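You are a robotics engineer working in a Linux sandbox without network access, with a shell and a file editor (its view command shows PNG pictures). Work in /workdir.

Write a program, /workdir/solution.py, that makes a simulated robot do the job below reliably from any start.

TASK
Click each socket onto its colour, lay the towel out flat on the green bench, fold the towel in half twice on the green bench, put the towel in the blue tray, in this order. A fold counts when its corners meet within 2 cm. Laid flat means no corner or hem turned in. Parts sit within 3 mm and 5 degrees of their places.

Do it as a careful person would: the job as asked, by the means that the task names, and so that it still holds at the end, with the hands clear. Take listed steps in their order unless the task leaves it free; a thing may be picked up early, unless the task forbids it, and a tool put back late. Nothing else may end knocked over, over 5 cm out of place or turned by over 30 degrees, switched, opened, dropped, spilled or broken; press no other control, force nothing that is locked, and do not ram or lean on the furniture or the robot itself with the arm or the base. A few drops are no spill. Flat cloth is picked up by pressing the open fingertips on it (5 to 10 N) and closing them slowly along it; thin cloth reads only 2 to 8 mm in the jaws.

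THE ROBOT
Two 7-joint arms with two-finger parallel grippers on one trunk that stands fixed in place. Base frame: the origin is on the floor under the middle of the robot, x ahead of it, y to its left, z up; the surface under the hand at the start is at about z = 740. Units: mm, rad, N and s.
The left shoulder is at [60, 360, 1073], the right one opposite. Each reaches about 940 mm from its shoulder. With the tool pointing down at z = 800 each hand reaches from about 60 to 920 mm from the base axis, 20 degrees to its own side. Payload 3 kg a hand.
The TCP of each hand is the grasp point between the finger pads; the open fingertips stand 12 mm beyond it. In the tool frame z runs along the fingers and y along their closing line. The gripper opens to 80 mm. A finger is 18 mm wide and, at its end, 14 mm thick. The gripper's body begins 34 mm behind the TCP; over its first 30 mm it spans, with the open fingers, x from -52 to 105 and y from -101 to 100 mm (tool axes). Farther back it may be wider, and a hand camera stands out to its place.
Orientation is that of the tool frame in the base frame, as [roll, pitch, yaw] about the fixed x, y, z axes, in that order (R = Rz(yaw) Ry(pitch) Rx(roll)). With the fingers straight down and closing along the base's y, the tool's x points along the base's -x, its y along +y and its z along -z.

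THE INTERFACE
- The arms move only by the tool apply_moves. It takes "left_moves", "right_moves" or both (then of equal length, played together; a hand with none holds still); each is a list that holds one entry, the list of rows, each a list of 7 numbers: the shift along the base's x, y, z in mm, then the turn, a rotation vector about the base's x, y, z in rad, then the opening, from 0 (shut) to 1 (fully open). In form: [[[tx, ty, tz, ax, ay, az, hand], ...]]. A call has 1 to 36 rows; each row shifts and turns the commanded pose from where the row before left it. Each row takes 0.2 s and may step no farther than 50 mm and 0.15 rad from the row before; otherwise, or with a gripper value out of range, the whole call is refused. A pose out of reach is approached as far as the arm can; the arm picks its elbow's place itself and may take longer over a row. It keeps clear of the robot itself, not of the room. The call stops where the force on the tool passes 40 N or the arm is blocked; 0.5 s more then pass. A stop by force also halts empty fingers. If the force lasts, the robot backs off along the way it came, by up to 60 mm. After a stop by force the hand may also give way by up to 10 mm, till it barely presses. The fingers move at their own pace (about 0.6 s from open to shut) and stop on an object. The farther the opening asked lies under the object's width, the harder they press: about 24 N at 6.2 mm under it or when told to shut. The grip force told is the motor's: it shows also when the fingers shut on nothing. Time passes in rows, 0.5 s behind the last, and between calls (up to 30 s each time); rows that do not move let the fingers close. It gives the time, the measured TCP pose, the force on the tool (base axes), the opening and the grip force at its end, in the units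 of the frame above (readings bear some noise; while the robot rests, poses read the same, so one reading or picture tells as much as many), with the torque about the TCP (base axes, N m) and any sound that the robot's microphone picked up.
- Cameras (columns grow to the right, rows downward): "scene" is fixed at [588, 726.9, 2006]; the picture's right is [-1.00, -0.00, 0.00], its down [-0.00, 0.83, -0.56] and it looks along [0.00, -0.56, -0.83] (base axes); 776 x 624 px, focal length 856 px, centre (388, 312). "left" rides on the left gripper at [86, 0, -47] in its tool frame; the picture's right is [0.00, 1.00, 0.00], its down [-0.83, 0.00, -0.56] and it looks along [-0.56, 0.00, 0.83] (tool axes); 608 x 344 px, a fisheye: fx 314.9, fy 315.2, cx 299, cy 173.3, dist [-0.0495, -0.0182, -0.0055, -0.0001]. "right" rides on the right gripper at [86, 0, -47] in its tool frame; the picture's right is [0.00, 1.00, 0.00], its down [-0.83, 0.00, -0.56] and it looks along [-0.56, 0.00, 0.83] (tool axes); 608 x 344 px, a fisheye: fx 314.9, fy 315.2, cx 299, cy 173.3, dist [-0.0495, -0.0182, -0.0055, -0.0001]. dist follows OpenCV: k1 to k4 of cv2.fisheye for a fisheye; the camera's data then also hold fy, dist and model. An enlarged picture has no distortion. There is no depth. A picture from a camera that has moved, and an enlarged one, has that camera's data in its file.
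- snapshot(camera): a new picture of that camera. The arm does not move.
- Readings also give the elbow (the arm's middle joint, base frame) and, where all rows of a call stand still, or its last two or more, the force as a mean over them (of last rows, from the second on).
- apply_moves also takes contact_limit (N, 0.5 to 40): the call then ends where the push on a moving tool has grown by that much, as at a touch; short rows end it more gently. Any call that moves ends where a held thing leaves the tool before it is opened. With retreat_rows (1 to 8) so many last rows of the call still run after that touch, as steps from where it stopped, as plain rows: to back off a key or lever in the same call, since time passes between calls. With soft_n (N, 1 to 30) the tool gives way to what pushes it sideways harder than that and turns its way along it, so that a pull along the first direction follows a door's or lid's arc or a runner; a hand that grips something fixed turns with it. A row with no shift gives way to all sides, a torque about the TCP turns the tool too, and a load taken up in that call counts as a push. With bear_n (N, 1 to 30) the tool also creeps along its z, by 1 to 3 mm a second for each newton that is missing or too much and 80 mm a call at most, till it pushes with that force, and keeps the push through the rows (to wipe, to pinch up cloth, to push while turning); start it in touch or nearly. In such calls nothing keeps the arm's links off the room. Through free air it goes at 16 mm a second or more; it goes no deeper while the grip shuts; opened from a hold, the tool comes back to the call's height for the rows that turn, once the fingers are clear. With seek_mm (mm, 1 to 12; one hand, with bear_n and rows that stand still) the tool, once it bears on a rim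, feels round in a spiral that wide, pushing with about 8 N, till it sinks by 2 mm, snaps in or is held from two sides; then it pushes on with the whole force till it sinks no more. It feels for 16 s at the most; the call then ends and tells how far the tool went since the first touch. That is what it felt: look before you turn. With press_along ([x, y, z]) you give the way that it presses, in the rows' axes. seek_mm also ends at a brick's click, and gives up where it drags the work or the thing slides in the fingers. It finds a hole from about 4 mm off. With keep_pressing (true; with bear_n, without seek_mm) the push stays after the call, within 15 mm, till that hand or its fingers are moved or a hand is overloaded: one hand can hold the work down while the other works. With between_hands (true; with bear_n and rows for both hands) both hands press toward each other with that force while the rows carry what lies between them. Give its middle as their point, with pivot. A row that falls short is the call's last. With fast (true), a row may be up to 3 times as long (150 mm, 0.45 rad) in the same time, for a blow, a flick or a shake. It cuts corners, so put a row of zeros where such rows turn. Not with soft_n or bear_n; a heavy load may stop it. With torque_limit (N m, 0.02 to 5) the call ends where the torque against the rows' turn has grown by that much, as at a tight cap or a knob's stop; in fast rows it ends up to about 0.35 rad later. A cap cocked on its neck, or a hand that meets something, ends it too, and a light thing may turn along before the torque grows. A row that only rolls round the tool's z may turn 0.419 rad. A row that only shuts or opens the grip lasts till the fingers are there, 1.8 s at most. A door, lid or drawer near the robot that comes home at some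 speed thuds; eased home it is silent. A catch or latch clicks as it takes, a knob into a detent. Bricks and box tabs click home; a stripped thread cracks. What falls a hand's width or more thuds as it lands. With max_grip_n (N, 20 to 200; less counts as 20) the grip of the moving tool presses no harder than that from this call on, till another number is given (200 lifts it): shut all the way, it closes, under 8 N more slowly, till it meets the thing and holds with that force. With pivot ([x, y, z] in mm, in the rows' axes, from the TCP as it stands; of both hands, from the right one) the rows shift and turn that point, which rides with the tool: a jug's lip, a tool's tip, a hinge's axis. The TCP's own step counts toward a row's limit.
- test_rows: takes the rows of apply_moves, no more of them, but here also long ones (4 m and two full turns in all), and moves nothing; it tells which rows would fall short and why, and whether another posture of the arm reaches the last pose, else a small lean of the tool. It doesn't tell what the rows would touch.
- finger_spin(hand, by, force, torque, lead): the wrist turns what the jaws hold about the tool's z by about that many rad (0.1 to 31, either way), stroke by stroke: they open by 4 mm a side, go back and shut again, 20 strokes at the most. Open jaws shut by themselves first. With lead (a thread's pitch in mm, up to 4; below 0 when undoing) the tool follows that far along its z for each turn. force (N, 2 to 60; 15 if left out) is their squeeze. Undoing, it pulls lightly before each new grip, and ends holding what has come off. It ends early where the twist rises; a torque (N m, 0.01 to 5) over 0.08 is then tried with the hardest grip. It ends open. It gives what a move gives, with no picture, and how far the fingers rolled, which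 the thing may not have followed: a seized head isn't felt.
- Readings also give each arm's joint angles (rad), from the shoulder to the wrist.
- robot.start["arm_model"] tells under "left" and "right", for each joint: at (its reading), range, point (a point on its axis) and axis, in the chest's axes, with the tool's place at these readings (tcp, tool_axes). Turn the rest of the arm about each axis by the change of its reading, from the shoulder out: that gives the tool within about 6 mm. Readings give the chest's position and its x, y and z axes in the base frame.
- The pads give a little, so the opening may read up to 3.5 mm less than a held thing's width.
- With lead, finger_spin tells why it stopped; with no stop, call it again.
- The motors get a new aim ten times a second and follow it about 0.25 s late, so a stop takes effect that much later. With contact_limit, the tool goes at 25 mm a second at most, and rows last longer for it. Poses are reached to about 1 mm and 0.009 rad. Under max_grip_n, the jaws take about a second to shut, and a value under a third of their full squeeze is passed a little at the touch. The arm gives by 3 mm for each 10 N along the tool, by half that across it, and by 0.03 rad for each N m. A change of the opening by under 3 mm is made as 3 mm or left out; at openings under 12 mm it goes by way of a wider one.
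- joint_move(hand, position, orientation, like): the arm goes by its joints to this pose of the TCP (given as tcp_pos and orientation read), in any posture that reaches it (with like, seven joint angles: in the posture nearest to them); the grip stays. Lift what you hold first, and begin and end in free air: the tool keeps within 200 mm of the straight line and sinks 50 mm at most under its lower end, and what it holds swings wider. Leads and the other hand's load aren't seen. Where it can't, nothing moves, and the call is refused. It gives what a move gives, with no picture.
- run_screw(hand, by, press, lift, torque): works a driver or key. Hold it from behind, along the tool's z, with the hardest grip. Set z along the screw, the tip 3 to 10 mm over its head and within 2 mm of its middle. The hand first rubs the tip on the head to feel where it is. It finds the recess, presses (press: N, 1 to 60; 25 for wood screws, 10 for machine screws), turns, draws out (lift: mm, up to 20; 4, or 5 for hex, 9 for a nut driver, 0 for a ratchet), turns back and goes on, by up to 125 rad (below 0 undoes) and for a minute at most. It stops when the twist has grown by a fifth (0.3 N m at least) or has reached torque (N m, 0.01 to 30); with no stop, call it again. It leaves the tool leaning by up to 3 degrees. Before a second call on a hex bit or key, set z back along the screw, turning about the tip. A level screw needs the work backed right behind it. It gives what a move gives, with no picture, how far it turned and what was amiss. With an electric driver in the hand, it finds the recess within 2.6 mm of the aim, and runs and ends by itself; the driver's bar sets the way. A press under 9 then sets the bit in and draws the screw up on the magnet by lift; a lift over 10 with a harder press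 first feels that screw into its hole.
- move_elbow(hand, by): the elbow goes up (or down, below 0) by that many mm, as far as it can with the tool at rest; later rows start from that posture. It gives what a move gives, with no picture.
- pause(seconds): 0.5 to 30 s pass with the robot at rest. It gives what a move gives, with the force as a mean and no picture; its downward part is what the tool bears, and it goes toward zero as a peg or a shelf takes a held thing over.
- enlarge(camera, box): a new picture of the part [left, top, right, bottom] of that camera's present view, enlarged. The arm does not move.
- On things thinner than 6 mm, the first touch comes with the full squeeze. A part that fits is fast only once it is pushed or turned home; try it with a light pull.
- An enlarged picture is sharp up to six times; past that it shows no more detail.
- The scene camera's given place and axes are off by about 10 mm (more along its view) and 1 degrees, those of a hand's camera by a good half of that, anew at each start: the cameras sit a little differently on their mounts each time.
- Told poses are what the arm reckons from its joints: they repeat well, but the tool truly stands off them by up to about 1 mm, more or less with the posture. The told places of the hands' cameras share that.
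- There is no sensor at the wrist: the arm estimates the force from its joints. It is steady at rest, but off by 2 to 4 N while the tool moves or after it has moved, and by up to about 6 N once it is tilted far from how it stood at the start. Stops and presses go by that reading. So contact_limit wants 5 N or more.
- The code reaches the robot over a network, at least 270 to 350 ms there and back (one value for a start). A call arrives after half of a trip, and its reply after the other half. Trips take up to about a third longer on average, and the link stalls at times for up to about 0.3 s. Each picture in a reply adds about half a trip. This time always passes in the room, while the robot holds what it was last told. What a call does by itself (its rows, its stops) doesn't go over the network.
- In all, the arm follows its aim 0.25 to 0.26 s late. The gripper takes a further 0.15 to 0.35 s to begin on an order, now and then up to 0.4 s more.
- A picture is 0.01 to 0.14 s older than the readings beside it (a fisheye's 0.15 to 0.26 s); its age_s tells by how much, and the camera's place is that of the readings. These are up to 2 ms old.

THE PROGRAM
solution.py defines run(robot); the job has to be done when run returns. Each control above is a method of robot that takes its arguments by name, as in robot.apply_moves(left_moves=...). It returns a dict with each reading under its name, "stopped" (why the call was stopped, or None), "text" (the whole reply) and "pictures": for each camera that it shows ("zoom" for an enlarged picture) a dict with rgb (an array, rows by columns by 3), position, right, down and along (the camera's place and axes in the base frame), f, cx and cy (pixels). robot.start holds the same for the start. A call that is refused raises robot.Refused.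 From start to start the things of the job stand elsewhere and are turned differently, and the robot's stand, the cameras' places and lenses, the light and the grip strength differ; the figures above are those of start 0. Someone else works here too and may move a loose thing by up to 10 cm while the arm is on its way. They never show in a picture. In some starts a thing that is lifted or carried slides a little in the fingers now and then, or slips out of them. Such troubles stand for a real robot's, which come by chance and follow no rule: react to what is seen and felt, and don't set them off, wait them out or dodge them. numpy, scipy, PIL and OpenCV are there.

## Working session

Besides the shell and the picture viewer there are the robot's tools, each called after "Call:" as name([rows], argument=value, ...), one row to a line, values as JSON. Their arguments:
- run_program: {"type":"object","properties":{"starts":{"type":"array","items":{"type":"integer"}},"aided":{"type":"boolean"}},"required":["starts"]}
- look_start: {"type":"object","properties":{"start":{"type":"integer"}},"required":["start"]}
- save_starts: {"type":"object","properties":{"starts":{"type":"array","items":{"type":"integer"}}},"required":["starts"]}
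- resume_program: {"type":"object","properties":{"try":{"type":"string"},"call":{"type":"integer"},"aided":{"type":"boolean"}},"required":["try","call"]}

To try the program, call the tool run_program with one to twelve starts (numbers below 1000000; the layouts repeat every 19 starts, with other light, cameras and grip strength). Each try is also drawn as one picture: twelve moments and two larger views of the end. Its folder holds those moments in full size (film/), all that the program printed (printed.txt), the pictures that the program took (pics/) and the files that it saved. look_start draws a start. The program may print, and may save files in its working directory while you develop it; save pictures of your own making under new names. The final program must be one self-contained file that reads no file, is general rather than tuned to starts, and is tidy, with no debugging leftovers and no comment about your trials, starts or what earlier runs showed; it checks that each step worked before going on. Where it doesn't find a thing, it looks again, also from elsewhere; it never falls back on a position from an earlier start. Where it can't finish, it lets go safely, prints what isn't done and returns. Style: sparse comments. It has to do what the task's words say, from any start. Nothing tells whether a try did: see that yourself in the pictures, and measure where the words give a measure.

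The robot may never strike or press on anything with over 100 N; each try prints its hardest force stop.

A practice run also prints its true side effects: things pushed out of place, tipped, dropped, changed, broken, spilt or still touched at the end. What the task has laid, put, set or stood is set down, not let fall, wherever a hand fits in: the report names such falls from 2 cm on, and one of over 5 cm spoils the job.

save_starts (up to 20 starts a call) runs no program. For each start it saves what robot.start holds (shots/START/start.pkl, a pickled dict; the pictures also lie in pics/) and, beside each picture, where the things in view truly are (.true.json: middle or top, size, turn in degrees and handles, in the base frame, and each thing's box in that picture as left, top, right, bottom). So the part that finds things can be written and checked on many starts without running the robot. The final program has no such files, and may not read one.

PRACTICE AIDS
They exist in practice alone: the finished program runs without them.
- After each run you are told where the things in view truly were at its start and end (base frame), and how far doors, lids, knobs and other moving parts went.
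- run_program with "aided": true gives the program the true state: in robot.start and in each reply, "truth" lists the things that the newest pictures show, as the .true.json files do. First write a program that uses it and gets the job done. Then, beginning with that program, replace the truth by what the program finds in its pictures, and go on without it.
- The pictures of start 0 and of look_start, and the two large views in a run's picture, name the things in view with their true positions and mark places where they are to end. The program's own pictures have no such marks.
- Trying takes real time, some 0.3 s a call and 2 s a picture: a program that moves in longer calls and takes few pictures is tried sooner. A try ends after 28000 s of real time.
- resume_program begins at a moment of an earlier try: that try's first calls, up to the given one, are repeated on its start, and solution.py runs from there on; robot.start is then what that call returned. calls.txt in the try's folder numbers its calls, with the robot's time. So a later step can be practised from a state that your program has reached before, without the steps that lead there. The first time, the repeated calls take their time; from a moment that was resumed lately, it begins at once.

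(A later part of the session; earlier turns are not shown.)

```bash
cd /workdir && ls src dev && wc -l src/* && cat src/80_towel_job*
```

```text
dev:
base.py
brief.sh
build.sh
cal.pkl
dry.py
hooks.py
last.sh
layouts.py
ld.py
lg.sh
m0.png
m1.png
m2.png
m3.png
m4.png
mock.py
mont.py
old_80.py
pics.py
q.py
res.sh
socks.pkl
state.py
sum.sh
surveys.pkl
sv.py
t.py
tab.py
v.png
x1.py
x10.py
x11.py
x12.py
x2.py
x3.py
x4.py
x5.py
x6.py
x7.py
x8.py
x9.py
x_core.py
xc.py
xp.py
xr.py
xt.py

src:
10_head.py
20_view.py
30_rail.py
40_sockets.py
50_arms.py
60_socket_job.py
70_cloth.py
75_tray.py
80_towel_job.py
   85 src/10_head.py
  168 src/20_view.py
  157 src/30_rail.py
  138 src/40_sockets.py
  206 src/50_arms.py
  415 src/60_socket_job.py
  122 src/70_cloth.py
   82 src/75_tray.py
  505 src/80_towel_job.py
 1878 total


# ---------------------------------------------------------------- spreading and folding the towel

TOUCH = BENCH + 14
HOVER = BENCH + 75
HANG = BENCH + 385
HELD = 0.8
PINCH, INSET, BESIDE = 42, 15, 42
ROUNDS = 14
FIRST_LAY, SECOND_LAY = way(np.radians(235)), way(np.radians(-50))


def fold_path(start, shift, drop):
    """The arc along which a hanging fold is laid down."""
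    return [at(start + shift * np.sin(t) ** 1.18, TOUCH + 13 + (drop - 25) * max(np.cos(t), 0) ** 1.18)
            for t in np.linspace(0, np.pi / 2, 11)]


def lay_path(end, ahead, height=HANG):
    """The way along which the hanging towel is drawn down, so that its hem trails and it has no slack."""
    knee = at(end - 315 * ahead, height - 50)
    return [at(end - 425 * ahead, height), *np.linspace(knee, at(end, TOUCH + 13), 6)]


def ease(station):
    return {hand: eased(hand, *pose) for hand, pose in station.items()}


class TowelJob:
    """A station is a dict of (position, axes) for the hands at work."""

    def __init__(self, arms, rail, board):
        self.arms, self.tray = arms, Tray(arms)
        self.left_out = [rail.outline(10), board.outline(10)]
        self.left_limit = np.r_[rail.outline(), board.outline()][:, 1].min()
        sockets = [Socket(c, rail.seat(c), rail.up).hull(2) for c in range(8)]
        self.fixtures = np.concatenate(sockets + [np.linspace(rail.hull()[:4], rail.hull()[4:], 40).reshape(-1, 3),
                                                  board.rim(BOARD)])
        self.near_edge = 315.0
        self.missed = []
        self.chance = np.random.default_rng(0)

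    @property
    def middle(self):
        return np.array([max(self.near_edge + 212, 540), self.left_limit - 262])

    def run(self):
        self.make_room()
        for attempts_left in range(4, -1, -1):
            try:
                self.put_in_tray(self.fold_again(self.fold_once(self.lay_flat())))
                return
            except Trouble as trouble:
                note("TROUBLE", trouble)
                self.let_go()
                if not attempts_left:
                    raise

    # -- looking

    def make_room(self):
        """Measures the bench, and slides the tray aside and square to it."""
        views = self.views_round(self.middle, 480)
        grid = Grid([100, self.left_limit - 480], [700, self.left_limit - 30], 2.0)
        maps = [view.flatten(grid, BENCH) for view in views]
        top = np.all([(np.maximum(bench_likeness(rgb), cloth_evidence(rgb)) > 0.4) | (free < 0.9) for rgb, free in maps], axis=0)
        self.near_edge = grid.xy[np.cumsum(top.mean(1) - 0.35).argmin(), 0, 0] + 2
        note("bench", self.near_edge, self.left_limit)
        self.arms.park("left")
        self.tray.find((520, self.left_limit - 520))
        place = self.tray.place
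        shift = np.array([self.middle[0] + 20, min(self.left_limit - 645, place.middle[1])]) - place.middle
        if abs(shift[0]) > 60 or shift[1] < -15 or abs(place.angle) > 0.15:
            self.tray.slide(shift, -place.angle)

    def views_round(self, middle, radius):
        arms, views = self.arms, []
        for far in HANDS:
            goals = {}
            for hand in HANDS:
                p, axes = arms.viewpoint(hand, at(middle, BENCH), -SIDE[hand] * (2.36 if hand == far else 0.9), 0, 500)
                goals[hand] = [(at(arms.tcp(hand), max(arms.tcp(hand)[2], BENCH + 120)),), (p, axes, 80)]
            arms.move(goals)
            views += [arms.look(hand, at(middle, BENCH), radius) for hand in HANDS]
        for hand in HANDS:
            arms.straighten(hand)
        return views

    def survey(self):
        for shift, radius in (((0, 0), 350), ((0, -150), 520), ((60, 150), 520)):
            towel = Towel(self.views_round(self.middle + shift, radius), self.middle + shift, self.left_out)
            note("STATE", towel.share, truth(self, towel), *([towel.lengths, towel.gaps, towel.astray] if towel.share > 0.05 else []))
            if towel.share > 0.1:
                return towel
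        raise Trouble("the towel was not found")

    # -- planning

    def possible(self, *stations, opening=50):
        """Whether the arms can take these stations, clear of each other and of the things about."""
        obstacles = np.r_[self.fixtures, self.tray.place.rim(RIM)] + 8 * UP
        for station in stations:
            for hand, (p, axes) in station.items():
                if (not in_reach(hand, p, axes) or wrist_angle(hand, p, lean_and_yaw(hand, p, axes)[3])[1] > 2.6
                        or p[2] < HOVER and clearance(p + 8 * UP, axes, opening, obstacles) < 7):
                    return False
            if len(station) == 2 and arms_apart(station) < 25:
                return False
        return True

    def pressing(self, hand, xy, yaw, opening, pitch=0.0):
        """A pose with both fingertips on the cloth, leaning about their line if the arm needs it; or None."""
        poses = ((at(xy, TOUCH + 9 * abs(pitch + lean)), tool(yaw, pitch + lean)) for lean in (0, 0.12, -0.12, 0.25, -0.25))
        return next((pose for pose in poses if self.possible({hand: pose}, opening=opening)), None)

    def within_bounds(self, corners, overhang=0.0):
        rim = np.linspace(corners, np.roll(corners, 1, 0), 12).reshape(-1, 2)
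        return (corners[:, 0].min() > self.near_edge + 5 - overhang and corners[:, 1].max() < self.left_limit - 8
                and self.tray.place.outside(rim).min() > 5)

    # -- handling cloth

    def follow(self, *stations, step=45.0, **options):
        return self.arms.move({hand: [station[hand] for station in stations] for hand in stations[0]}, step, **options)

    def holding(self):
        return [hand for hand in HANDS if self.arms.opening[hand] < 1 and self.arms.width(hand) > HELD]

    def carry(self, *stations, step=25.0):
        stopped = self.follow(*map(ease, stations), step=step)
        if len(self.holding()) < len(stations[0]):
            raise Trouble("the towel slipped out of the fingers")
        if stopped or max(norm(self.arms.tcp(hand) - pose[0]) for hand, pose in stations[-1].items()) > 25:
            raise Trouble("a hand did not get through with the towel")

    def hover(self, station, opening):
        """Brings the hands over a station, each from its own side; a hand that is not needed keeps away."""
        arms, goals = self.arms, {}
        for hand in HANDS:
            here, side = arms.tcp(hand), SIDE[hand]
            p, axes = station.get(hand, (at((400, 560 * side), 0), tool()))
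            wide = at((p[0], side * max(side * p[1], side * self.middle[1] + 200)), BENCH + (150 if hand in station else 330))
            if len(station) == 1 and hand in station and norm(here[:2] - p[:2]) < 400 and here[2] < BENCH + 200:
                wide = at((here + p) / 2, HOVER + 30)
            goals[hand] = [(at(here, max(here[2], HOVER + 30)),), (*eased(hand, wide, axes), opening),
                           eased(hand, at(p, HOVER) if hand in station else wide, axes)]
        arms.travel(goals)

    def touch(self, station, opening):
        self.arms.travel({hand: [(p + 12 * UP, axes, opening)] for hand, (p, axes) in station.items()}, step=25)
        self.arms.move({hand: (p + UP,) for hand, (p, _) in station.items()}, step=5, contact_limit=9)

    def withdraw(self, hands):
        arms = self.arms
        apart = 50 * unit(at(arms.tcp("left") - arms.tcp("right"), 0)) * (len(hands) == 2)
        high = {hand: at(arms.tcp(hand), max(arms.tcp(hand)[2], HOVER + 15)) for hand in hands}
        arms.move({hand: [eased(hand, q, arms.pose(hand)[1]) for q in (p, p + SIDE[hand] * apart + 20 * UP)]
                   for hand, p in high.items()}, step=30)

    def check_unmoved(self, towel, station):
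        for hand, (p, _) in station.items():
            if not towel.still_at(self.arms.look(hand, at(p, CLOTH), 60), p[:2]):
                note("MOVED", hand)
                return False
        return True

    def pinch(self, station, opening, tries=3):
        """Presses the open fingertips on the cloth and closes them; a hand that gets nothing tries wider."""
        arms = self.arms
        for more in range(tries):
            wide = opening + 8 * more
            if more:
                arms.move({hand: [(at(p, TOUCH + 20),), (None, None, wide), ()] for hand, (p, _) in station.items()})
            self.touch(station, wide)
            arms.grip(station, [wide, *np.arange(wide, 0, -8), 0, 0, 0], bear_n=7 + more)
            if min(arms.now[hand + "_grip_force"] for hand in station) < 12:
                arms.grip(station, [0] * 4)
            note("pinched", [arms.width(hand) for hand in station])
            station = {hand: pose for hand, pose in station.items() if arms.width(hand) < HELD}
            if not station:
                return
        self.missed += [p[:2] for p, _ in station.values()]
        raise Trouble("the fingers missed the towel")

    def release(self, hands, ahead):
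        """Opens the fingers and takes them up, out of the way of the pleat as it falls ahead."""
        self.arms.grip(hands, [30])
        poses = {hand: self.arms.pose(hand) for hand in hands}
        self.follow(*(ease({hand: (p + shift, axes) for hand, (p, axes) in poses.items()})
                      for shift in (at(12 * ahead, 12), at(25 * ahead, 45))), step=15)
        self.withdraw(hands)

    def let_go(self):
        """Gets the hands empty and clear after a mishap, laying down what they hold."""
        arms, hands = self.arms, self.holding()
        if len(hands) == 1 and arms.tcp(hands[0])[2] > HOVER:
            try:
                return self.lay_by_one(hands[0])
            except Trouble:
                hands = self.holding()
        if hands:
            arms.move({hand: (at(arms.tcp(hand), min(arms.tcp(hand)[2], HOVER)),) for hand in hands})
            arms.move({hand: (at(arms.tcp(hand), TOUCH + 10),) for hand in hands}, step=5, contact_limit=9)
        arms.grip(HANDS, [40])
        self.withdraw(HANDS)

    # -- laying it flat

    def lay_flat(self):
        tried, shares = [], []
        for _ in range(ROUNDS):
            towel = self.survey()
            try:
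                if towel.share > 0.72 and towel.is_oblong(0, TOWEL, TOWEL, 110, 55) and len(tried) < 7:
                    if self.smooth(towel, tried):
                        return towel
                else:
                    tried, shares = [], shares + [towel.share]
                    tangled = len(shares) > 2 and max(shares[-3:]) < 0.5
                    shares = [] if tangled else shares
                    self.spread(towel, tangled)
            except Trouble as trouble:
                note("TROUBLE", trouble)
                self.let_go()
        raise Trouble("the towel would not lie flat")

    def abreast(self, x, span, z, axes):
        return {hand: (np.array([x, self.middle[1] + SIDE[hand] * span / 2, z]), axes[hand]) for hand in HANDS}

    def hem_grasps(self, hand, tip, run):
        """Poses that scoop up the hem beside a tip, each with the way out; a pinch would crease a corner for good."""
        xy, out = tip.beside(run)
        poses = (self.pressing(hand, xy - INSET * out, heading(out) + turn, PINCH + 8) for turn in (np.pi / 2, -np.pi / 2))
        return [(*pose, out) for pose in poses if pose]

    def plan_spread(self, towel, tips):
        """How to take two tips, one to a hand: the stations from the pinch till it hangs, and the way to lay along x."""
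        line = tips["left"].xy - tips["right"].xy
        lay = 1 if (towel.middle - tips["right"].xy) @ across(line) > 0 else -1
        plans = []
        for grasps in product(*(self.hem_grasps(hand, tip, -lay * SIDE[hand] * BESIDE) for hand, tip in tips.items())):
            middle, half = (grasps[0][0] + grasps[1][0]) / 2, (grasps[0][0] - grasps[1][0]) / 2
            swing, shrink = wrap(np.pi / 2 - heading(half)), max(norm(half) - 12, 105) / norm(half) - 1
            stations, strains = [{} for _ in range(7)], []
            for hand, (p, axes, out) in zip(HANDS, grasps):
                yaw = lean_and_yaw(hand, p, axes)[3]
                turn = swing + np.clip(wrap(heading([lay, 0]) - heading(out) - swing), -1.2, 1.2)
                final, strain = wrist_angle(hand, self.middle + [0, 150 * SIDE[hand]], yaw + turn)
                strains.append(strain + abs(final - yaw - turn))
                for station, t in zip(stations, np.linspace(0, 1, 7)):
                    station[hand] = (at(middle + t * (at(self.middle, 0) - middle), TOUCH + (HANG - TOUCH) * np.sqrt(t))
                                     + SIDE[hand] * (1 + t * shrink) * rot(t * swing * UP) @ half, tool(yaw + t * turn))
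                stations[0][hand] = (p, axes)
            if max(strains) < 2.4 and self.possible(stations[0], *map(ease, stations[1:]), opening=PINCH):
                plans.append((max(strains), stations))
        return plans and (min(plans, key=lambda plan: plan[0])[1], lay)

    def spread(self, towel, tangled):
        """Takes the towel by what seem to be neighbouring corners, or else by one tip, and lays it down afresh."""
        tips = towel.tips()
        worth = {tip: np.sqrt(tip.crisp) + 0.15 * self.chance.random()
                 - 0.5 * sum(norm(tip.xy - xy) < 60 for xy in self.missed[-4:]) for tip in tips}

        def merit(pair):
            line = pair[0].xy - pair[1].xy
            length = norm(line)
            return worth[pair[0]] + worth[pair[1]] + (length / 350 if length < TOWEL + 18 else 0) + 0.15 * line[1] / length

        pairs = [pair for pair in permutations(tips, 2) if norm(pair[0].xy - pair[1].xy) > 170 and (pair[0].xy - pair[1].xy)[1] > -90]
        for pair in sorted(pairs, key=merit, reverse=True)[:0 if tangled else 6]:
            plan = self.plan_spread(towel, dict(zip(HANDS, pair)))
            if plan:
                note("## spread", plan[1], [(t.xy, t.crisp, label(self, t)) for t in pair])
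                return self.lay_by_two(*plan)
        for tip in sorted(tips, key=worth.get, reverse=True):
            for hand, run in product(sorted(HANDS, key=lambda h: -SIDE[h] * tip.xy[1]), (BESIDE, -BESIDE)):
                for p, axes, _ in self.hem_grasps(hand, tip, run):
                    note("## by one", hand, tip.xy, tip.crisp, label(self, tip))
                    self.hover({hand: (p, axes)}, PINCH)
                    self.pinch({hand: (p, axes)}, PINCH)
                    return self.lay_by_one(hand)
        raise Trouble("the towel is out of reach")

    def lay_by_two(self, stations, lay):
        """Lifts the towel by two places, pulls it taut and draws it down onto the bench."""
        arms = self.arms
        self.hover(stations[0], PINCH)
        self.pinch(stations[0], PINCH, tries=2)
        self.carry({hand: (p + 30 * UP, axes) for hand, (p, axes) in stations[0].items()}, *stations[1:], step=40)
        axes = {hand: pose[1] for hand, pose in stations[-1].items()}
        taut = self.follow(self.abreast(self.middle[0], 400, HANG, axes), step=4, contact_limit=5)
        span = norm(arms.tcp("left") - arms.tcp("right")) - (12 if taut else 0)
        note("taut", span, [arms.width(hand) for hand in HANDS])
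        ahead = np.array([lay, 0.0])
        self.carry(*(self.abreast(p[0], span, p[2], axes) for p in lay_path(self.middle + 165 * ahead, ahead)))
        self.release(HANDS, ahead)

    def lay_by_one(self, hand):
        arms = self.arms
        arms.park(*(other for other in HANDS if other != hand))
        ahead = np.array([-0.6, 0.8 * SIDE[hand]])
        axes = tool(lean_and_yaw(hand, *arms.pose(hand))[3])
        self.carry({hand: (at(arms.tcp(hand), max(arms.tcp(hand)[2], BENCH + 300)), axes)},
                   *({hand: (p, tool())} for p in lay_path(self.middle + 245 * ahead, ahead, HANG + 70)), step=35)
        self.release([hand], ahead)

    def plan_drag(self, corners, k, length):
        """Where to press by side k in order to draw the towel that way, and how far it can go."""
        a, b = corners[k], corners[(k + 1) % 4]
        along = unit(b - a)
        out = -across(along)
        best = (0, None, None)
        for inside in (24, 50, 90):
            ends = [a + 48 * along - inside * out, b - 48 * along - inside * out]
            spots = [dict(zip(HANDS, sorted(ends, key=lambda xy: -xy[1] - 0.1 * xy[0])))]
            for spot in spots + [{hand: sum(ends) / 2} for hand in sorted(HANDS, key=lambda h: -SIDE[h] * (a + b)[1])]:
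                for flip, lean in product((0, np.pi), (0, 0.2, -0.2)):
                    station = {hand: (at(xy, TOUCH + 9 * abs(lean)), rot(at(lean * along, 0)) @ tool(heading(out) + flip))
                               for hand, xy in spot.items()}
                    reach = 0
                    while reach < length and self.within_bounds(corners[[k, (k + 1) % 4]] + (reach + 10) * out, 25) and self.possible(
                            station, {hand: (p + at((reach + 10) * out, 0), axes) for hand, (p, axes) in station.items()}, opening=30):
                        reach += 10
                    if reach > best[0] + 15:
                        best = (reach, station, reach * out)
                    if best[0] >= length - 15:
                        return best[1:]
        return best[1:]

    def drag(self, corners, k, length):
        station, shift = self.plan_drag(corners, k, length)
        note("## drag", k, length, station and list(station), shift)
        if not station:
            return corners
        self.hover(station, 30)
        self.touch(station, 30)
        count = int(np.ceil(norm(shift) / 10))
        rows = [[0] * 6 + [30 / 80]] * 2 + [[*shift / count, 0, 0, 0, 0, 30 / 80]] * count
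        self.arms.play({hand: rows for hand in station}, bear_n=5)
        self.withdraw(station)
        return corners + shift

    def sweep(self, towel, k):
        """Strokes a corner outward with one hand while the other holds the towel down."""
        arms, corner = self.arms, towel.corners[k]
        out = unit(towel.normals[k] + towel.normals[k - 1])
        for hand, turn, aside in product(sorted(HANDS, key=lambda h: -SIDE[h] * out[1]), (0, np.pi), (0, 1, 2)):
            other = HANDS[hand == "left"]
            start, end = (self.pressing(hand, corner - inside * out, heading(out) + turn, 10) for inside in (2 * towel.gaps[k] + 25, 8))
            spot = towel.middle - 40 * out + [0, 60 * aside * SIDE[other]]
            anchor = self.pressing(other, spot, 0, 10)
            if start and end and anchor and self.possible({hand: (start[0], end[1]), other: anchor}, {hand: end, other: anchor}, opening=10):
                break
        else:
            return
        note("## sweep", hand, corner, towel.gaps[k])
        station = {hand: (at(start[0], end[0][2]), end[1]), other: anchor}
        self.hover(station, 0)
        self.touch(station, 0)
        arms.grip([other], [0] * 3, bear_n=10, keep_pressing=True)
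        arms.grip([hand], [0] * 2, bear_n=3)
        z = arms.tcp(hand)[2] + 2
        arms.move({hand: [(at(arms.tcp(hand), z),), (at(end[0], z),)]}, step=6)
        arms.grip([hand], [0] * 6, bear_n=8)
        self.withdraw(HANDS)

    def smooth(self, towel, tried):
        """Tries the next remedy for what is amiss with a towel that is nearly flat; tells whether nothing is."""
        short = TOWEL - (np.roll(towel.lengths, 1) + np.roll(towel.lengths, -1)) / 2
        off = towel.normals @ (towel.middle - self.middle)
        swept = [sum(kind == "sweep" and way_out @ (corner - towel.middle) > 200 for kind, way_out in tried) for corner in towel.corners]
        dragged = np.array([sum(kind == "drag" and abs(way_out @ normal) > 0.7 for kind, way_out in tried) for normal in towel.normals])
        corners = np.maximum(towel.gaps - np.where(np.multiply(swept, dragged.min() > 0), 20, 12), 0)
        hems = np.maximum(short - 8, 0) + np.maximum(towel.astray - 9, 0) + np.maximum(off - 25, 0)
        if not self.within_bounds(towel.corners):
            hems[off.argmax()] += 10
        note("FAULTS", corners, hems, off)
        if not corners.any() and not hems.any():
            return True
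        worst = int(corners.argmax())
        if corners.any() and hems.max() < 10 and swept[worst] <= dragged.min():
            tried.append(("sweep", unit(towel.corners[worst] - towel.middle)))
            self.sweep(towel, worst)
            return False
        k = int(((hems + corners + np.roll(corners, -1) + 1) * 0.3 ** dragged).argmax())
        k = (k + 2) % 4 if off[k] > 0 else k
        tried.append(("drag", towel.normals[k]))
        corners = self.drag(towel.corners, k, 70 + short[k] - off[k])
        self.drag(corners, (k + 2) % 4, max((corners.mean(0) - self.middle) @ towel.normals[k] + 10, 30))
        return False

    # -- folding

    def fold(self, towel, station, facing, lay, centre, both_layers=None):
        """Lifts the cloth by its middle line, so that the halves hang together, and lays it down with the fold ahead.

        The half that looks toward facing comes to lie beneath, with the fold toward lay.
        """
        if None in station.values():
            raise Trouble("the towel lies out of reach")
        turn = wrap(heading(lay) - heading(facing))
        middle = sum(p for p, _ in station.values())[:2] / 2
        arm = {hand: at(p[:2] - middle + 2 * unit(p[:2] - middle), 0) for hand, (p, _) in station.items()}
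        drop = TOWEL / 2 - 4

        def held(p, share):
            return {hand: (p + rot(share * turn * UP) @ arm[hand], rot(share * turn * UP) @ axes) for hand, (_, axes) in station.items()}

        start = centre - 121 * lay
        swing = [held(at(middle + t * (start - middle), BENCH + drop + 23), t) for t in np.linspace(0, 1, 9)]
        down = [held(p, 1) for p in fold_path(start, 196 * lay, drop)]
        if not self.possible(station, *map(ease, swing[::2] + down[-1:])):
            raise Trouble("the towel lies where it cannot be folded")
        self.hover(station, 52)
        if not self.check_unmoved(towel, station):
            self.withdraw(HANDS)
            return False
        self.pinch(station, 52)
        note([self.arms.look(hand, self.arms.tcp(hand), 50).name for hand in HANDS if both_layers])
        self.carry(*swing)
        note("hangs", [self.arms.width(hand) for hand in HANDS], self.arms.look("scene", at(start, 850), 260).name, truth(self))
        self.carry(*down, step=20)
        self.release(HANDS, lay)
        return True

    def fold_once(self, towel):
        for _ in range(3):
            k = towel.facing([-1, 0])
            station = {}
            for hand, side in zip(HANDS, (k - 1, k + 1)):
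                out = towel.normals[side % 4]
                station[hand] = self.pressing(hand, towel.on_side(side, -10 * SIDE[hand]) - 11 * out, heading(-out), 60)
            note("## fold 1")
            folded = self.fold(towel, station, towel.normals[k], FIRST_LAY, self.middle + [10, 0])
            towel = self.survey()
            if folded:
                if not towel.is_oblong(towel.facing(FIRST_LAY), TOWEL + 1, TOWEL / 2, 13, 13):
                    raise Trouble("the first fold is not neat")
                return towel
        raise Trouble("the towel does not lie still")

    def fold_again(self, strip):
        for _ in range(3):
            spine = strip.facing(FIRST_LAY)
            station = {}
            for hand, side, inside, lean in (("left", spine + 2, 7, 0.12), ("right", spine, 13, 0.06)):
                out = strip.normals[side % 4]
                station[hand] = self.pressing(hand, strip.on_side(side, 7 * SIDE[hand]) - inside * out, heading(-out), 60, -lean)
            note("## fold 2")
            folded = self.fold(strip, station, strip.normals[(spine + 1) % 4], SECOND_LAY, self.middle + [-40, 40], "left")
            strip = self.survey()
            if folded:
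                if not strip.is_oblong(0, TOWEL / 2, TOWEL / 2, 15, 14):
                    raise Trouble("the second fold is not neat")
                return strip
        raise Trouble("the towel does not lie still")

    # -- into the tray

    def put_in_tray(self, packet):
        """Takes the folded towel by its fold and tows it over the rim, so that it stays flat."""
        arms, tray = self.arms, self.tray
        arms.park("left")
        tray.find(tray.place.middle)
        k = packet.facing(SECOND_LAY)
        out = packet.normals[k]
        station = {"right": (at(packet.on_side(k) - 15 * out, TOUCH), rot(at(0.04 * across(out), 0)) @ tool(heading(out) + np.pi / 2))}
        note("## tow")
        self.hover(station, 40)
        if not self.check_unmoved(packet, station):
            raise Trouble("the towel was moved")
        self.touch(station, 40)
        # The inner finger stays put and pins the layers while the outer one sweeps the fold up to it.
        gaps = np.r_[[40] * 3, np.arange(36, 8, -4), [0] * 4]
        creep = np.r_[0, 0, -np.diff(np.maximum(gaps, 6))[:-1]] / 2
        arms.play({"right": [[*-c * out, 0, 0, 0, 0, gap / 80] for c, gap in zip(creep, gaps)]}, bear_n=8)
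        arms.grip(["right"], [0] * 2)
        note("spine", arms.width("right"))
        into = min(np.r_[tray.place.axes.T, -tray.place.axes.T], key=lambda axis: axis[1])
        p = arms.tcp("right")
        tail, stations = p[:2] - 100 * out, []
        for q in [p + 12 * UP] + [at(tray.place.middle + along * into, TOUCH + height)
                                  for along, height in ((-260, 25), (-170, 60), (-60, 60), (40, 40), (66, 14))]:
            for r in np.linspace(p, q, int(norm(q - p) / 20) + 2)[1:]:
                tail = r[:2] + 100 * unit(tail - r[:2])
                stations.append({"right": (r, tool(heading(r[:2] - tail) + np.pi / 2))})
            p = q
        self.carry(*stations)
        arms.grip(["right"], [30])
        arms.rise("right", BENCH + 120)
        self.check_in_tray()

    def check_in_tray(self):
        middle = self.tray.place.middle
        packet = Towel([self.tray.overlook(middle, yaw, -0.2, 240) for yaw in (0.3, 2.4)], middle, z=CLOTH + 5)
        note("IN TRAY", packet.share, truth(self, packet), *([packet.lengths, packet.gaps, packet.astray, self.tray.place.outside(packet.outline).max()] if packet.share > 0.05 else []))
        if packet.share < 0.2 or self.tray.place.outside(packet.outline).max() > 0 or not packet.is_oblong(0, TOWEL / 2, TOWEL / 2, 20, 18):
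            raise Trouble("the towel does not lie neatly in the tray")

    def return_tray(self):
        if self.tray.place:
            self.arms.park("left")
            self.tray.find(self.tray.place.middle)
            self.tray.slide(-self.tray.moved, -self.tray.turned)
```

```bash
cd /workdir && cat src/10_head.py src/20_view.py src/50_arms.py
```

```text
"""Clicks the sockets onto their rail, then spreads the towel, folds it twice and lays it in the tray.

Units are mm, rad and N in the robot's base frame.
"""
from itertools import islice, permutations, product

import cv2
import numpy as np
from scipy.ndimage import gaussian_filter1d, minimum_filter1d
from scipy.optimize import least_squares
from scipy.spatial.transform import Rotation

HANDS = ("left", "right")
SIDE = {"left": 1, "right": -1}
BENCH = 740.0
UP = np.array([0.0, 0.0, 1.0])
DOWN = np.diag([-1.0, 1.0, -1.0])
SQUARE = np.array([[1.0, 1], [-1, 1], [-1, -1], [1, -1]])


class Trouble(Exception):
    """A step did not work out; it may be tried again."""


def rot(vector):
    return Rotation.from_rotvec(vector).as_matrix()


def rotvec(matrix):
    return Rotation.from_matrix(matrix).as_rotvec()


def tool(yaw=0.0, pitch=0.0):
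    """Fingers down, turned by yaw; a positive pitch lifts the camera."""
    return rot([0, 0, yaw]) @ rot([0, pitch, 0]) @ DOWN


def norm(v):
    return float(np.linalg.norm(v))


def unit(v):
    v = np.asarray(v, float)
    return v / (np.linalg.norm(v, axis=-1, keepdims=True) + 1e-12)


def at(xy, z):
    return np.array([xy[0], xy[1], z], float)


def heading(v):
    return float(np.arctan2(v[1], v[0]))


def way(angle):
    return np.array([np.cos(angle), np.sin(angle)])


def across(v):
    return np.array([-v[1], v[0]])


def wrap(angle):
    return (angle + np.pi) % (2 * np.pi) - np.pi


def frame_along(z, x=(1.0, 0.0, 0.0)):
    """A frame with the given z axis whose x axis is as near to x as can be."""
    z = unit(z)
    y = np.cross(z, x)
    if norm(y) < 1e-6:
        y = np.cross(z, [0, 1.0, 0])
    y = unit(y)
    return np.column_stack([np.cross(y, z), y, z])


def turn_between(a, b):
    """The least turn, as a rotation vector, that takes direction a to direction b."""
    return unit(np.cross(a, b)) * np.arccos(np.clip(a @ b, -1, 1))


def box_corners(low, high):
    return np.array([[x, y, z] for x in (low[0], high[0]) for y in (low[1], high[1]) for z in (low[2], high[2])], float)


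# ---------------------------------------------------------------- pictures

COLOURS = ("pink", "red", "orange", "yellow", "green", "blue", "purple", "white")
HUES = ((347, 16, 0.18, 0.72), (3, 12, 0.55, 9), (24, 12, 0.58, 9), (48, 14, 0.55, 9),
        (122, 30, 0.42, 9), (218, 24, 0.35, 9), (272, 32, 0.2, 9))


def ramp(x, low, high):
    return np.clip((x - low) / (high - low), 0, 1)


def hue_sat_val(rgb):
    hsv = cv2.cvtColor(np.asarray(rgb, np.float32).reshape(-1, 1, 3) / 255, cv2.COLOR_RGB2HSV)
    return np.moveaxis(hsv.reshape(np.shape(rgb)), -1, 0)


def likeness(rgb, colour):
    """How well pixels match one of COLOURS, from 0 to 1."""
    hue, sat, val = hue_sat_val(rgb)
    if COLOURS[colour] == "white":
        return ramp(sat, 0.3, 0.2) * ramp(val, 0.15, 0.3)
    middle, spread, palest, deepest = HUES[colour]
    off = np.abs((hue - middle + 180) % 360 - 180)
    return (ramp(off, spread, spread / 2) * ramp(sat, palest - 0.06, palest + 0.06)
            * ramp(sat, deepest + 0.06, deepest - 0.06) * ramp(val, 0.05, 0.1))


def blur(image, sigma):
    return cv2.GaussianBlur(np.asarray(image, np.float32), (0, 0), sigma)


def disc(radius):
    return cv2.getStructuringElement(cv2.MORPH_ELLIPSE, (2 * int(radius) + 1,) * 2)


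def lattice(reach, step):
    line = np.arange(-reach, reach + step / 2, step)
    return np.stack(np.meshgrid(line, line, [0.0]), -1).reshape(-1, 3)


def camera_pose(picture):
    return np.array(picture["position"], float), np.column_stack([picture["right"], picture["down"], picture["along"]])


class View:
    """A picture without distortion; mount is the camera's error as a shift and a turn in its own axes."""

    def __init__(self, picture, camera, mount):
        self.camera = camera
        self.img = blur(picture["rgb"], 0.8)
        self.told = camera_pose(picture)
        self.f = picture["f"]
        self.centre = np.array([picture["cx"], picture["cy"]]) - 0.5
        self.free = np.ones(self.img.shape[:2], np.float32)
        self.fields = {}
        self.set_mount(mount)

    def set_mount(self, mount):
        p, axes = self.told
        self.p, self.axes = p + axes @ mount[:3], axes @ rot(mount[3:])

    def project(self, points):
        q = (np.asarray(points, float) - self.p) @ self.axes
        return self.centre + self.f * q[..., :2] / np.maximum(q[..., 2:], 1e-3)

    def scale(self, point):
        """Pixels per mm at a point."""
        return self.f / max((point - self.p) @ self.axes[:, 2], 20.0)

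    def hide(self, points):
        """Leaves out the part of the picture that a convex thing covers."""
        uv = np.clip(self.project(points), -9999, 9999).astype(np.int32)
        cv2.fillConvexPoly(self.free, cv2.convexHull(uv), 0)

    def sample(self, uv, image=None):
        image = self.img if image is None else image
        flat = np.clip(uv.reshape(-1, 2), -9, 9999).astype(np.float32)
        grid = np.resize(flat, (-(-len(flat) // 1024), 1024, 2))
        out = cv2.remap(image, grid, None, cv2.INTER_LINEAR)
        return out.reshape((-1,) + image.shape[2:])[:len(flat)].reshape(uv.shape[:-1] + image.shape[2:])

    def sees(self, points):
        return self.sample(self.project(points), self.free)

    def flatten(self, grid, z):
        """The picture laid onto a level plane, and where that plane is in view."""
        uv = self.project(grid.points(z))
        return self.sample(uv), self.sample(uv, self.free)

    def edge_field(self, sigma):
        """The way of the edges at each pixel (as a doubled angle), whatever their contrast."""
        sigma = max(round(2 * sigma) / 2, 0.5)
        if sigma not in self.fields:
            self.fields[sigma] = blur(edge_ways(blur(self.img, 0.3 + sigma / 3)), sigma) * self.free[..., None]
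        return self.fields[sigma]


def edge_ways(image):
    gx, gy = (cv2.Sobel(image, cv2.CV_32F, *d, scale=0.125) for d in ((1, 0), (0, 1)))
    xx, yy, xy = (gx * gx).sum(2), (gy * gy).sum(2), (gx * gy).sum(2)
    return np.dstack([xx - yy, 2 * xy]) / (xx + yy + 12)[..., None]


class Grid:
    """A map of a rectangle of the bench: rows run along x, columns along y."""

    def __init__(self, low, high, cell):
        self.low, self.cell = np.array(low[:2], float), cell
        self.xy = np.stack(np.meshgrid(*(np.arange(a, b, cell) for a, b in zip(low[:2], high[:2])), indexing="ij"), -1)
        self.shape = self.xy.shape[:2]

    def points(self, z):
        return np.dstack([self.xy, np.full(self.shape, z)])

    def pixel(self, xy):
        return ((np.asarray(xy)[..., :2] - self.low) / self.cell)[..., ::-1]

    def place(self, pixel):
        return self.low + np.asarray(pixel, float)[..., ::-1] * self.cell

    def paint(self, outline):
        mask = np.zeros(self.shape, np.uint8)
        cv2.fillPoly(mask, [np.round(self.pixel(outline)).astype(np.int32)], 1)
        return mask > 0

    def peaks(self, score, count, apart):
        score, found = score.copy(), []
        while len(found) < count and score.max() > 0:
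            found.append(self.xy[np.unravel_index(score.argmax(), self.shape)])
            score[np.linalg.norm(self.xy - found[-1], axis=2) < apart] = 0
        return found

    def find_rectangle(self, evidence, half, headings):
        """The middle and heading of the rectangle with the most evidence in it and the least round it."""
        reach = int(np.hypot(*half) / self.cell + 8)
        around = Grid([-reach * self.cell] * 2, [(reach + 0.5) * self.cell] * 2, self.cell)
        best = (-np.inf, None, 0.0)
        for angle in headings:
            out = (np.abs(around.xy @ np.column_stack([way(angle), across(way(angle))])) - half).max(2)
            kernel = np.clip(-out / self.cell, -1, 1) * (out < 15) * np.where(out > -15, 1, 0.2)
            score = cv2.filter2D(np.float32(evidence), -1, np.float32(kernel / np.abs(kernel).sum()), borderType=0)
            if score.max() > best[0]:
                best = (score.max(), self.xy[np.unravel_index(score.argmax(), self.shape)], angle)
        return Rectangle(best[1], best[2], half), best[0]


class Rectangle:
    def __init__(self, middle, angle, half):
        self.middle, self.angle, self.half = np.array(middle, float), angle, np.array(half, float)
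        self.axes = np.column_stack([way(angle), across(way(angle))])

    def outline(self, margin=0.0):
        return self.middle + SQUARE * (self.half + margin) @ self.axes.T

    def rim(self, z):
        corners = self.outline()
        return np.array([at(xy, z) for xy in np.linspace(corners, np.roll(corners, 1, 0), 50).reshape(-1, 2)])

    def outside(self, xy):
        """How far points lie outside; negative within."""
        return (np.abs((np.asarray(xy)[..., :2] - self.middle) @ self.axes) - self.half).max(-1)


def bench_likeness(rgb):
    hue, sat, val = hue_sat_val(rgb)
    return ramp(np.abs(hue - 128), 55, 42) * ramp(sat, 0.12, 0.2) * ramp(val, 0.04, 0.08)


# ---------------------------------------------------------------- the arms

def bearing(hand, p):
    return heading([p[0] - 60, p[1] - 360 * SIDE[hand]])


def wrist_angle(hand, p, yaw):
    """The yaw as the wrist would turn to it, and how far that is from the middle of its range."""
    middle = bearing(hand, p) - 0.785 * SIDE[hand]
    return middle + wrap(yaw - middle), abs(wrap(yaw - middle))


def lean_and_yaw(hand, p, axes):
    lean = turn_between(-UP, axes[:, 2])
    return np.r_[lean, wrist_angle(hand, p, heading(-(rot(-lean) @ axes)[:, 0]))[0]]


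def skeleton(hand, p, axes):
    """Balls (x, y, z, radius) that stand for an arm with its elbow up, and how far its wrist is from its shoulder."""
    shoulder = np.array([60.0, 360 * SIDE[hand], 1073])
    flange = p - 207 * axes[:, 2]
    wrist = flange + 88 * unit(np.cross(axes[:, 2], np.cross(shoulder - flange, axes[:, 2])))
    span = norm(wrist - shoulder)
    along = np.clip((span ** 2 + 327 ** 2 - 393 ** 2) / (2 * span), -327, 327)
    frame = frame_along(wrist - shoulder, UP)
    elbow = shoulder + frame @ [np.sqrt(327 ** 2 - along ** 2), 0, along]
    limbs = ((p + axes @ [0, -75, -65], p + axes @ [0, 75, -65], 32), (p, p + axes @ [85, 0, -80], 30),
             (p - 130 * axes[:, 2], p - 230 * axes[:, 2], 55), (flange, wrist, 62), (wrist, elbow, 72), (elbow, shoulder, 70))
    return np.concatenate([np.c_[np.linspace(a, b, 8), [radius] * 8] for a, b, radius in limbs]), span


def in_reach(hand, p, axes):
    return 228 < skeleton(hand, p, axes)[1] < 703


def eased(hand, p, axes):
    """The pose, leaned as little as will do, so that the wrist is neither too far from the shoulder nor too near."""
    hinge = at(across(way(bearing(hand, p))), 0)
    for lean in sorted(np.arange(-0.7, 0.71, 0.05), key=abs):
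        if 245 < skeleton(hand, p, rot(lean * hinge) @ axes)[1] < 690:
            return p, rot(lean * hinge) @ axes
    return p, axes


def arms_apart(poses):
    """The least distance between the arms at these poses."""
    a, b = (skeleton(hand, *poses[hand][:2])[0] for hand in HANDS)
    return (np.linalg.norm(a[:, None, :3] - b[:, :3], axis=2) - a[:, 3:] - b[:, 3]).min()


def clearance(p, axes, opening, obstacles):
    """The least distance of the gripper from the bench and from a cloud of points."""
    gap = opening / 2
    boxes = np.array([[[-9, gap, -20], [9, gap + 15, 12.5]], [[-13, gap, -34], [13, gap + 30, -17]],
                      [[-24, 0, -150], [24, 102, -34]], [[-52, 0, -150], [-24, 50, -49]],
                      [[24, 0, -150], [96, 30, -50]], [[24, 0, -150], [106, 30, -62]]])
    local = (obstacles - p) @ axes
    local[:, 1] = np.abs(local[:, 1])
    outside = np.maximum(np.maximum(boxes[:, :1] - local, local - boxes[:, 1:]), 0)
    corners = np.concatenate([box_corners(low * [1, 0, 1] - high * [0, 1, 0], high) for low, high in boxes])
    return min(np.linalg.norm(outside, axis=2).min(initial=99), (p + corners @ axes.T)[:, 2].min() - BENCH + 3)


class Arms:
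    """Both arms and the cameras. A goal is (position, axes, opening in mm); None or nothing keeps what is."""

    def __init__(self, robot):
        self.robot, self.now = robot, robot.start
        self.opening = {hand: min(80.0, self.width(hand)) for hand in HANDS}
        self.mounts = {camera: np.zeros(6) for camera in ("scene",) + HANDS}
        self.eyes = {}
        for hand in HANDS:
            p, axes = self.pose(hand)
            eye, eye_axes = camera_pose(robot.start["pictures"][hand])
            self.eyes[hand] = (axes.T @ (eye - p), axes.T @ eye_axes)

    def pose(self, hand):
        return self.tcp(hand), Rotation.from_euler("xyz", self.now[hand + "_orientation"]).as_matrix()

    def tcp(self, hand):
        return np.array(self.now[hand + "_tcp_pos"], float)

    def width(self, hand):
        return self.now[hand + "_gripper_width"]

    def plan(self, goals, step):
        goals = {hand: g if isinstance(g, list) else [g] for hand, g in goals.items()}
        state = {hand: (*self.pose(hand), self.opening[hand]) for hand in goals}
        rows = {hand: [] for hand in goals}
        for legs in zip(*goals.values()):
            spans, count = {}, 1
            for hand, leg in zip(goals, legs):
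                old = state[hand]
                new = state[hand] = tuple(o if n is None else n for o, n in zip(old, (*leg, None, None, None)))
                a, b = lean_and_yaw(hand, *old[:2]), lean_and_yaw(hand, *new[:2])
                spans[hand] = (new[0] - old[0], a, b)
                count = max(count, norm(new[0] - old[0]) / step, (norm(b[:3] - a[:3]) + abs(b[3] - a[3])) / 0.14)
            count = int(np.ceil(count))
            for hand, (shift, a, b) in spans.items():
                turns = [rot(q[:3]) @ tool(q[3]) for q in np.linspace(a, b, count + 1)]
                rows[hand] += [[*shift / count, *rotvec(s @ r.T), state[hand][2] / 80] for r, s in zip(turns, turns[1:])]
        return rows

    def play(self, rows, **options):
        """Plays the rows; gives the reason if they were stopped."""
        for first in range(0, len(next(iter(rows.values()))), 36):
            part = {hand: [[float(x) for x in row] for row in r[first:first + 36]] for hand, r in rows.items()}
            self.now = self.robot.apply_moves(**{hand + "_moves": [r] for hand, r in part.items()}, **options)
            self.opening.update({hand: 80 * r[-1][6] for hand, r in part.items()})
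            if self.now["stopped"]:
                return self.now["stopped"]
        return None

    def move(self, goals, step=45.0, **options):
        return self.play(self.plan(goals, step), **options)

    def go(self, hand, *goals, step=45.0):
        """A move of one hand that has to arrive."""
        self.travel({hand: list(goals)}, step)

    def travel(self, goals, step=45.0):
        ends = {hand: [goal[0] for goal in legs if goal[0] is not None][-1] for hand, legs in goals.items()}
        for _ in range(2):
            stopped = self.move(goals, step)
            miss = max(norm(self.tcp(hand) - end) for hand, end in ends.items())
            if stopped or miss < 3 or miss > 20:
                break
            goals = {hand: (end,) for hand, end in ends.items()}
        if stopped or miss > 6:
            raise Trouble(f"a hand did not get through: {stopped or 'out of reach'}")

    def grip(self, hands, openings, **options):
        return self.play({hand: [[0] * 6 + [o / 80] for o in openings] for hand in hands}, **options)

    def wait(self, seconds):
        self.now = self.robot.pause(seconds=seconds)

    def reaches(self, hand, *goals):
        """Whether the last goal is in reach by way of the others."""
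        steps = np.array(self.plan({hand: list(goals)}, 45.0)[hand])
        rows = []
        for part in np.array_split(steps, min(len(steps), 36)):
            turn = np.linalg.multi_dot([np.eye(3)] + [rot(row[3:6]) for row in part[::-1]])
            rows.append([float(x) for x in (*part[:, :3].sum(0), *rotvec(turn), 1)])
        try:
            return "would fall short" not in self.robot.test_rows(**{hand + "_moves": [rows]})["text"]
        except self.robot.Refused:
            return False

    def rise(self, hand, z):
        if self.tcp(hand)[2] < z:
            self.move({hand: (at(self.tcp(hand), z),)})

    def park(self, *hands):
        """Takes hands up and aside, out of each other's way."""
        self.move({hand: [(at(self.tcp(hand), max(self.tcp(hand)[2], BENCH + 150)),),
                          (at((400, 560 * SIDE[hand]), BENCH + 330), tool(), 80)] for hand in hands})

    def straighten(self, hand):
        """Brings an arm whose elbow has wandered back to the upright posture; the hand has to be in free air."""
        p, axes = self.pose(hand)
        joints, side, aim = self.now[hand + "_joint angles"], SIDE[hand], bearing(hand, p)
        elbow = skeleton(hand, p, axes)[0][39, :3]
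        if norm(elbow - self.now[hand + "_elbow"]) < 60 and abs(joints[2]) < 1.2:
            return
        lean = np.arctan2((elbow[:2] - [60, 360 * side]) @ way(aim), elbow[2] - 1073) - 0.255
        like = [-side * aim, lean, 0, joints[3], 0, np.pi - lean - joints[3], side * (lean_and_yaw(hand, p, axes)[3] - aim)]
        try:
            self.now = self.robot.joint_move(hand=hand, position=p.tolist(), orientation=self.now[hand + "_orientation"],
                                             like=[float(q) for q in like])
        except self.robot.Refused as refused:
            note("REFUSED", refused)
            self.now = self.robot.move_elbow(hand=hand, by=300)
        note("straightened", hand, np.array(joints), np.array(self.now[hand + "_joint angles"]), norm(elbow - self.now[hand + "_elbow"]))

    def viewpoint(self, hand, point, yaw, pitch, distance):
        """The pose from which the hand's camera looks straight at a point."""
        axes = tool(yaw, pitch)
        eye, eye_axes = self.eyes[hand]
        return point - axes @ (eye + distance * eye_axes[:, 2]), axes

    def look(self, camera, point, radius):
        """An enlarged picture of a ball round a point, with the fingers marked as hiding what is behind them."""
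        picture = self.robot.start["pictures"][camera]
        eye, eye_axes = camera_pose(picture)
        if camera in HANDS:
            p, axes = self.pose(camera)
            eye, eye_axes = p + axes @ self.eyes[camera][0], axes @ self.eyes[camera][1]
        q = (point - eye) @ eye_axes
        off = np.arctan2(norm(q[:2]), q[2])
        off = off * (1 + picture["dist"][0] * off ** 2) if camera in HANDS else np.tan(off)
        size = np.array(picture["rgb"].shape[1::-1])
        half = picture["f"] * np.arctan2(radius, norm(q))
        middle = np.clip([picture["cx"], picture["cy"]] + picture["f"] * off * unit(q[:2]), 10, size - 10)
        box = np.r_[np.maximum(middle - half, 0), np.minimum(middle + half, size)]
        reply = self.robot.enlarge(camera=camera, box=[int(b) for b in box])
        view = View(reply["pictures"]["zoom"], camera, self.mounts[camera])
        if camera in HANDS:
            gap, margin = self.width(camera) / 2, 0.5 if self.mounts[camera].any() else 6.0
            finger = np.r_[box_corners([-9 - margin, gap - margin, -20], [9 + margin, gap + 15 + margin, 12 + margin]),
                           box_corners([-14, gap + 10, -40], [14, gap + 36, -34])]
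            for side in (1, -1):
                view.hide(p + finger * [1, side, 1] @ axes.T)
        return view
```

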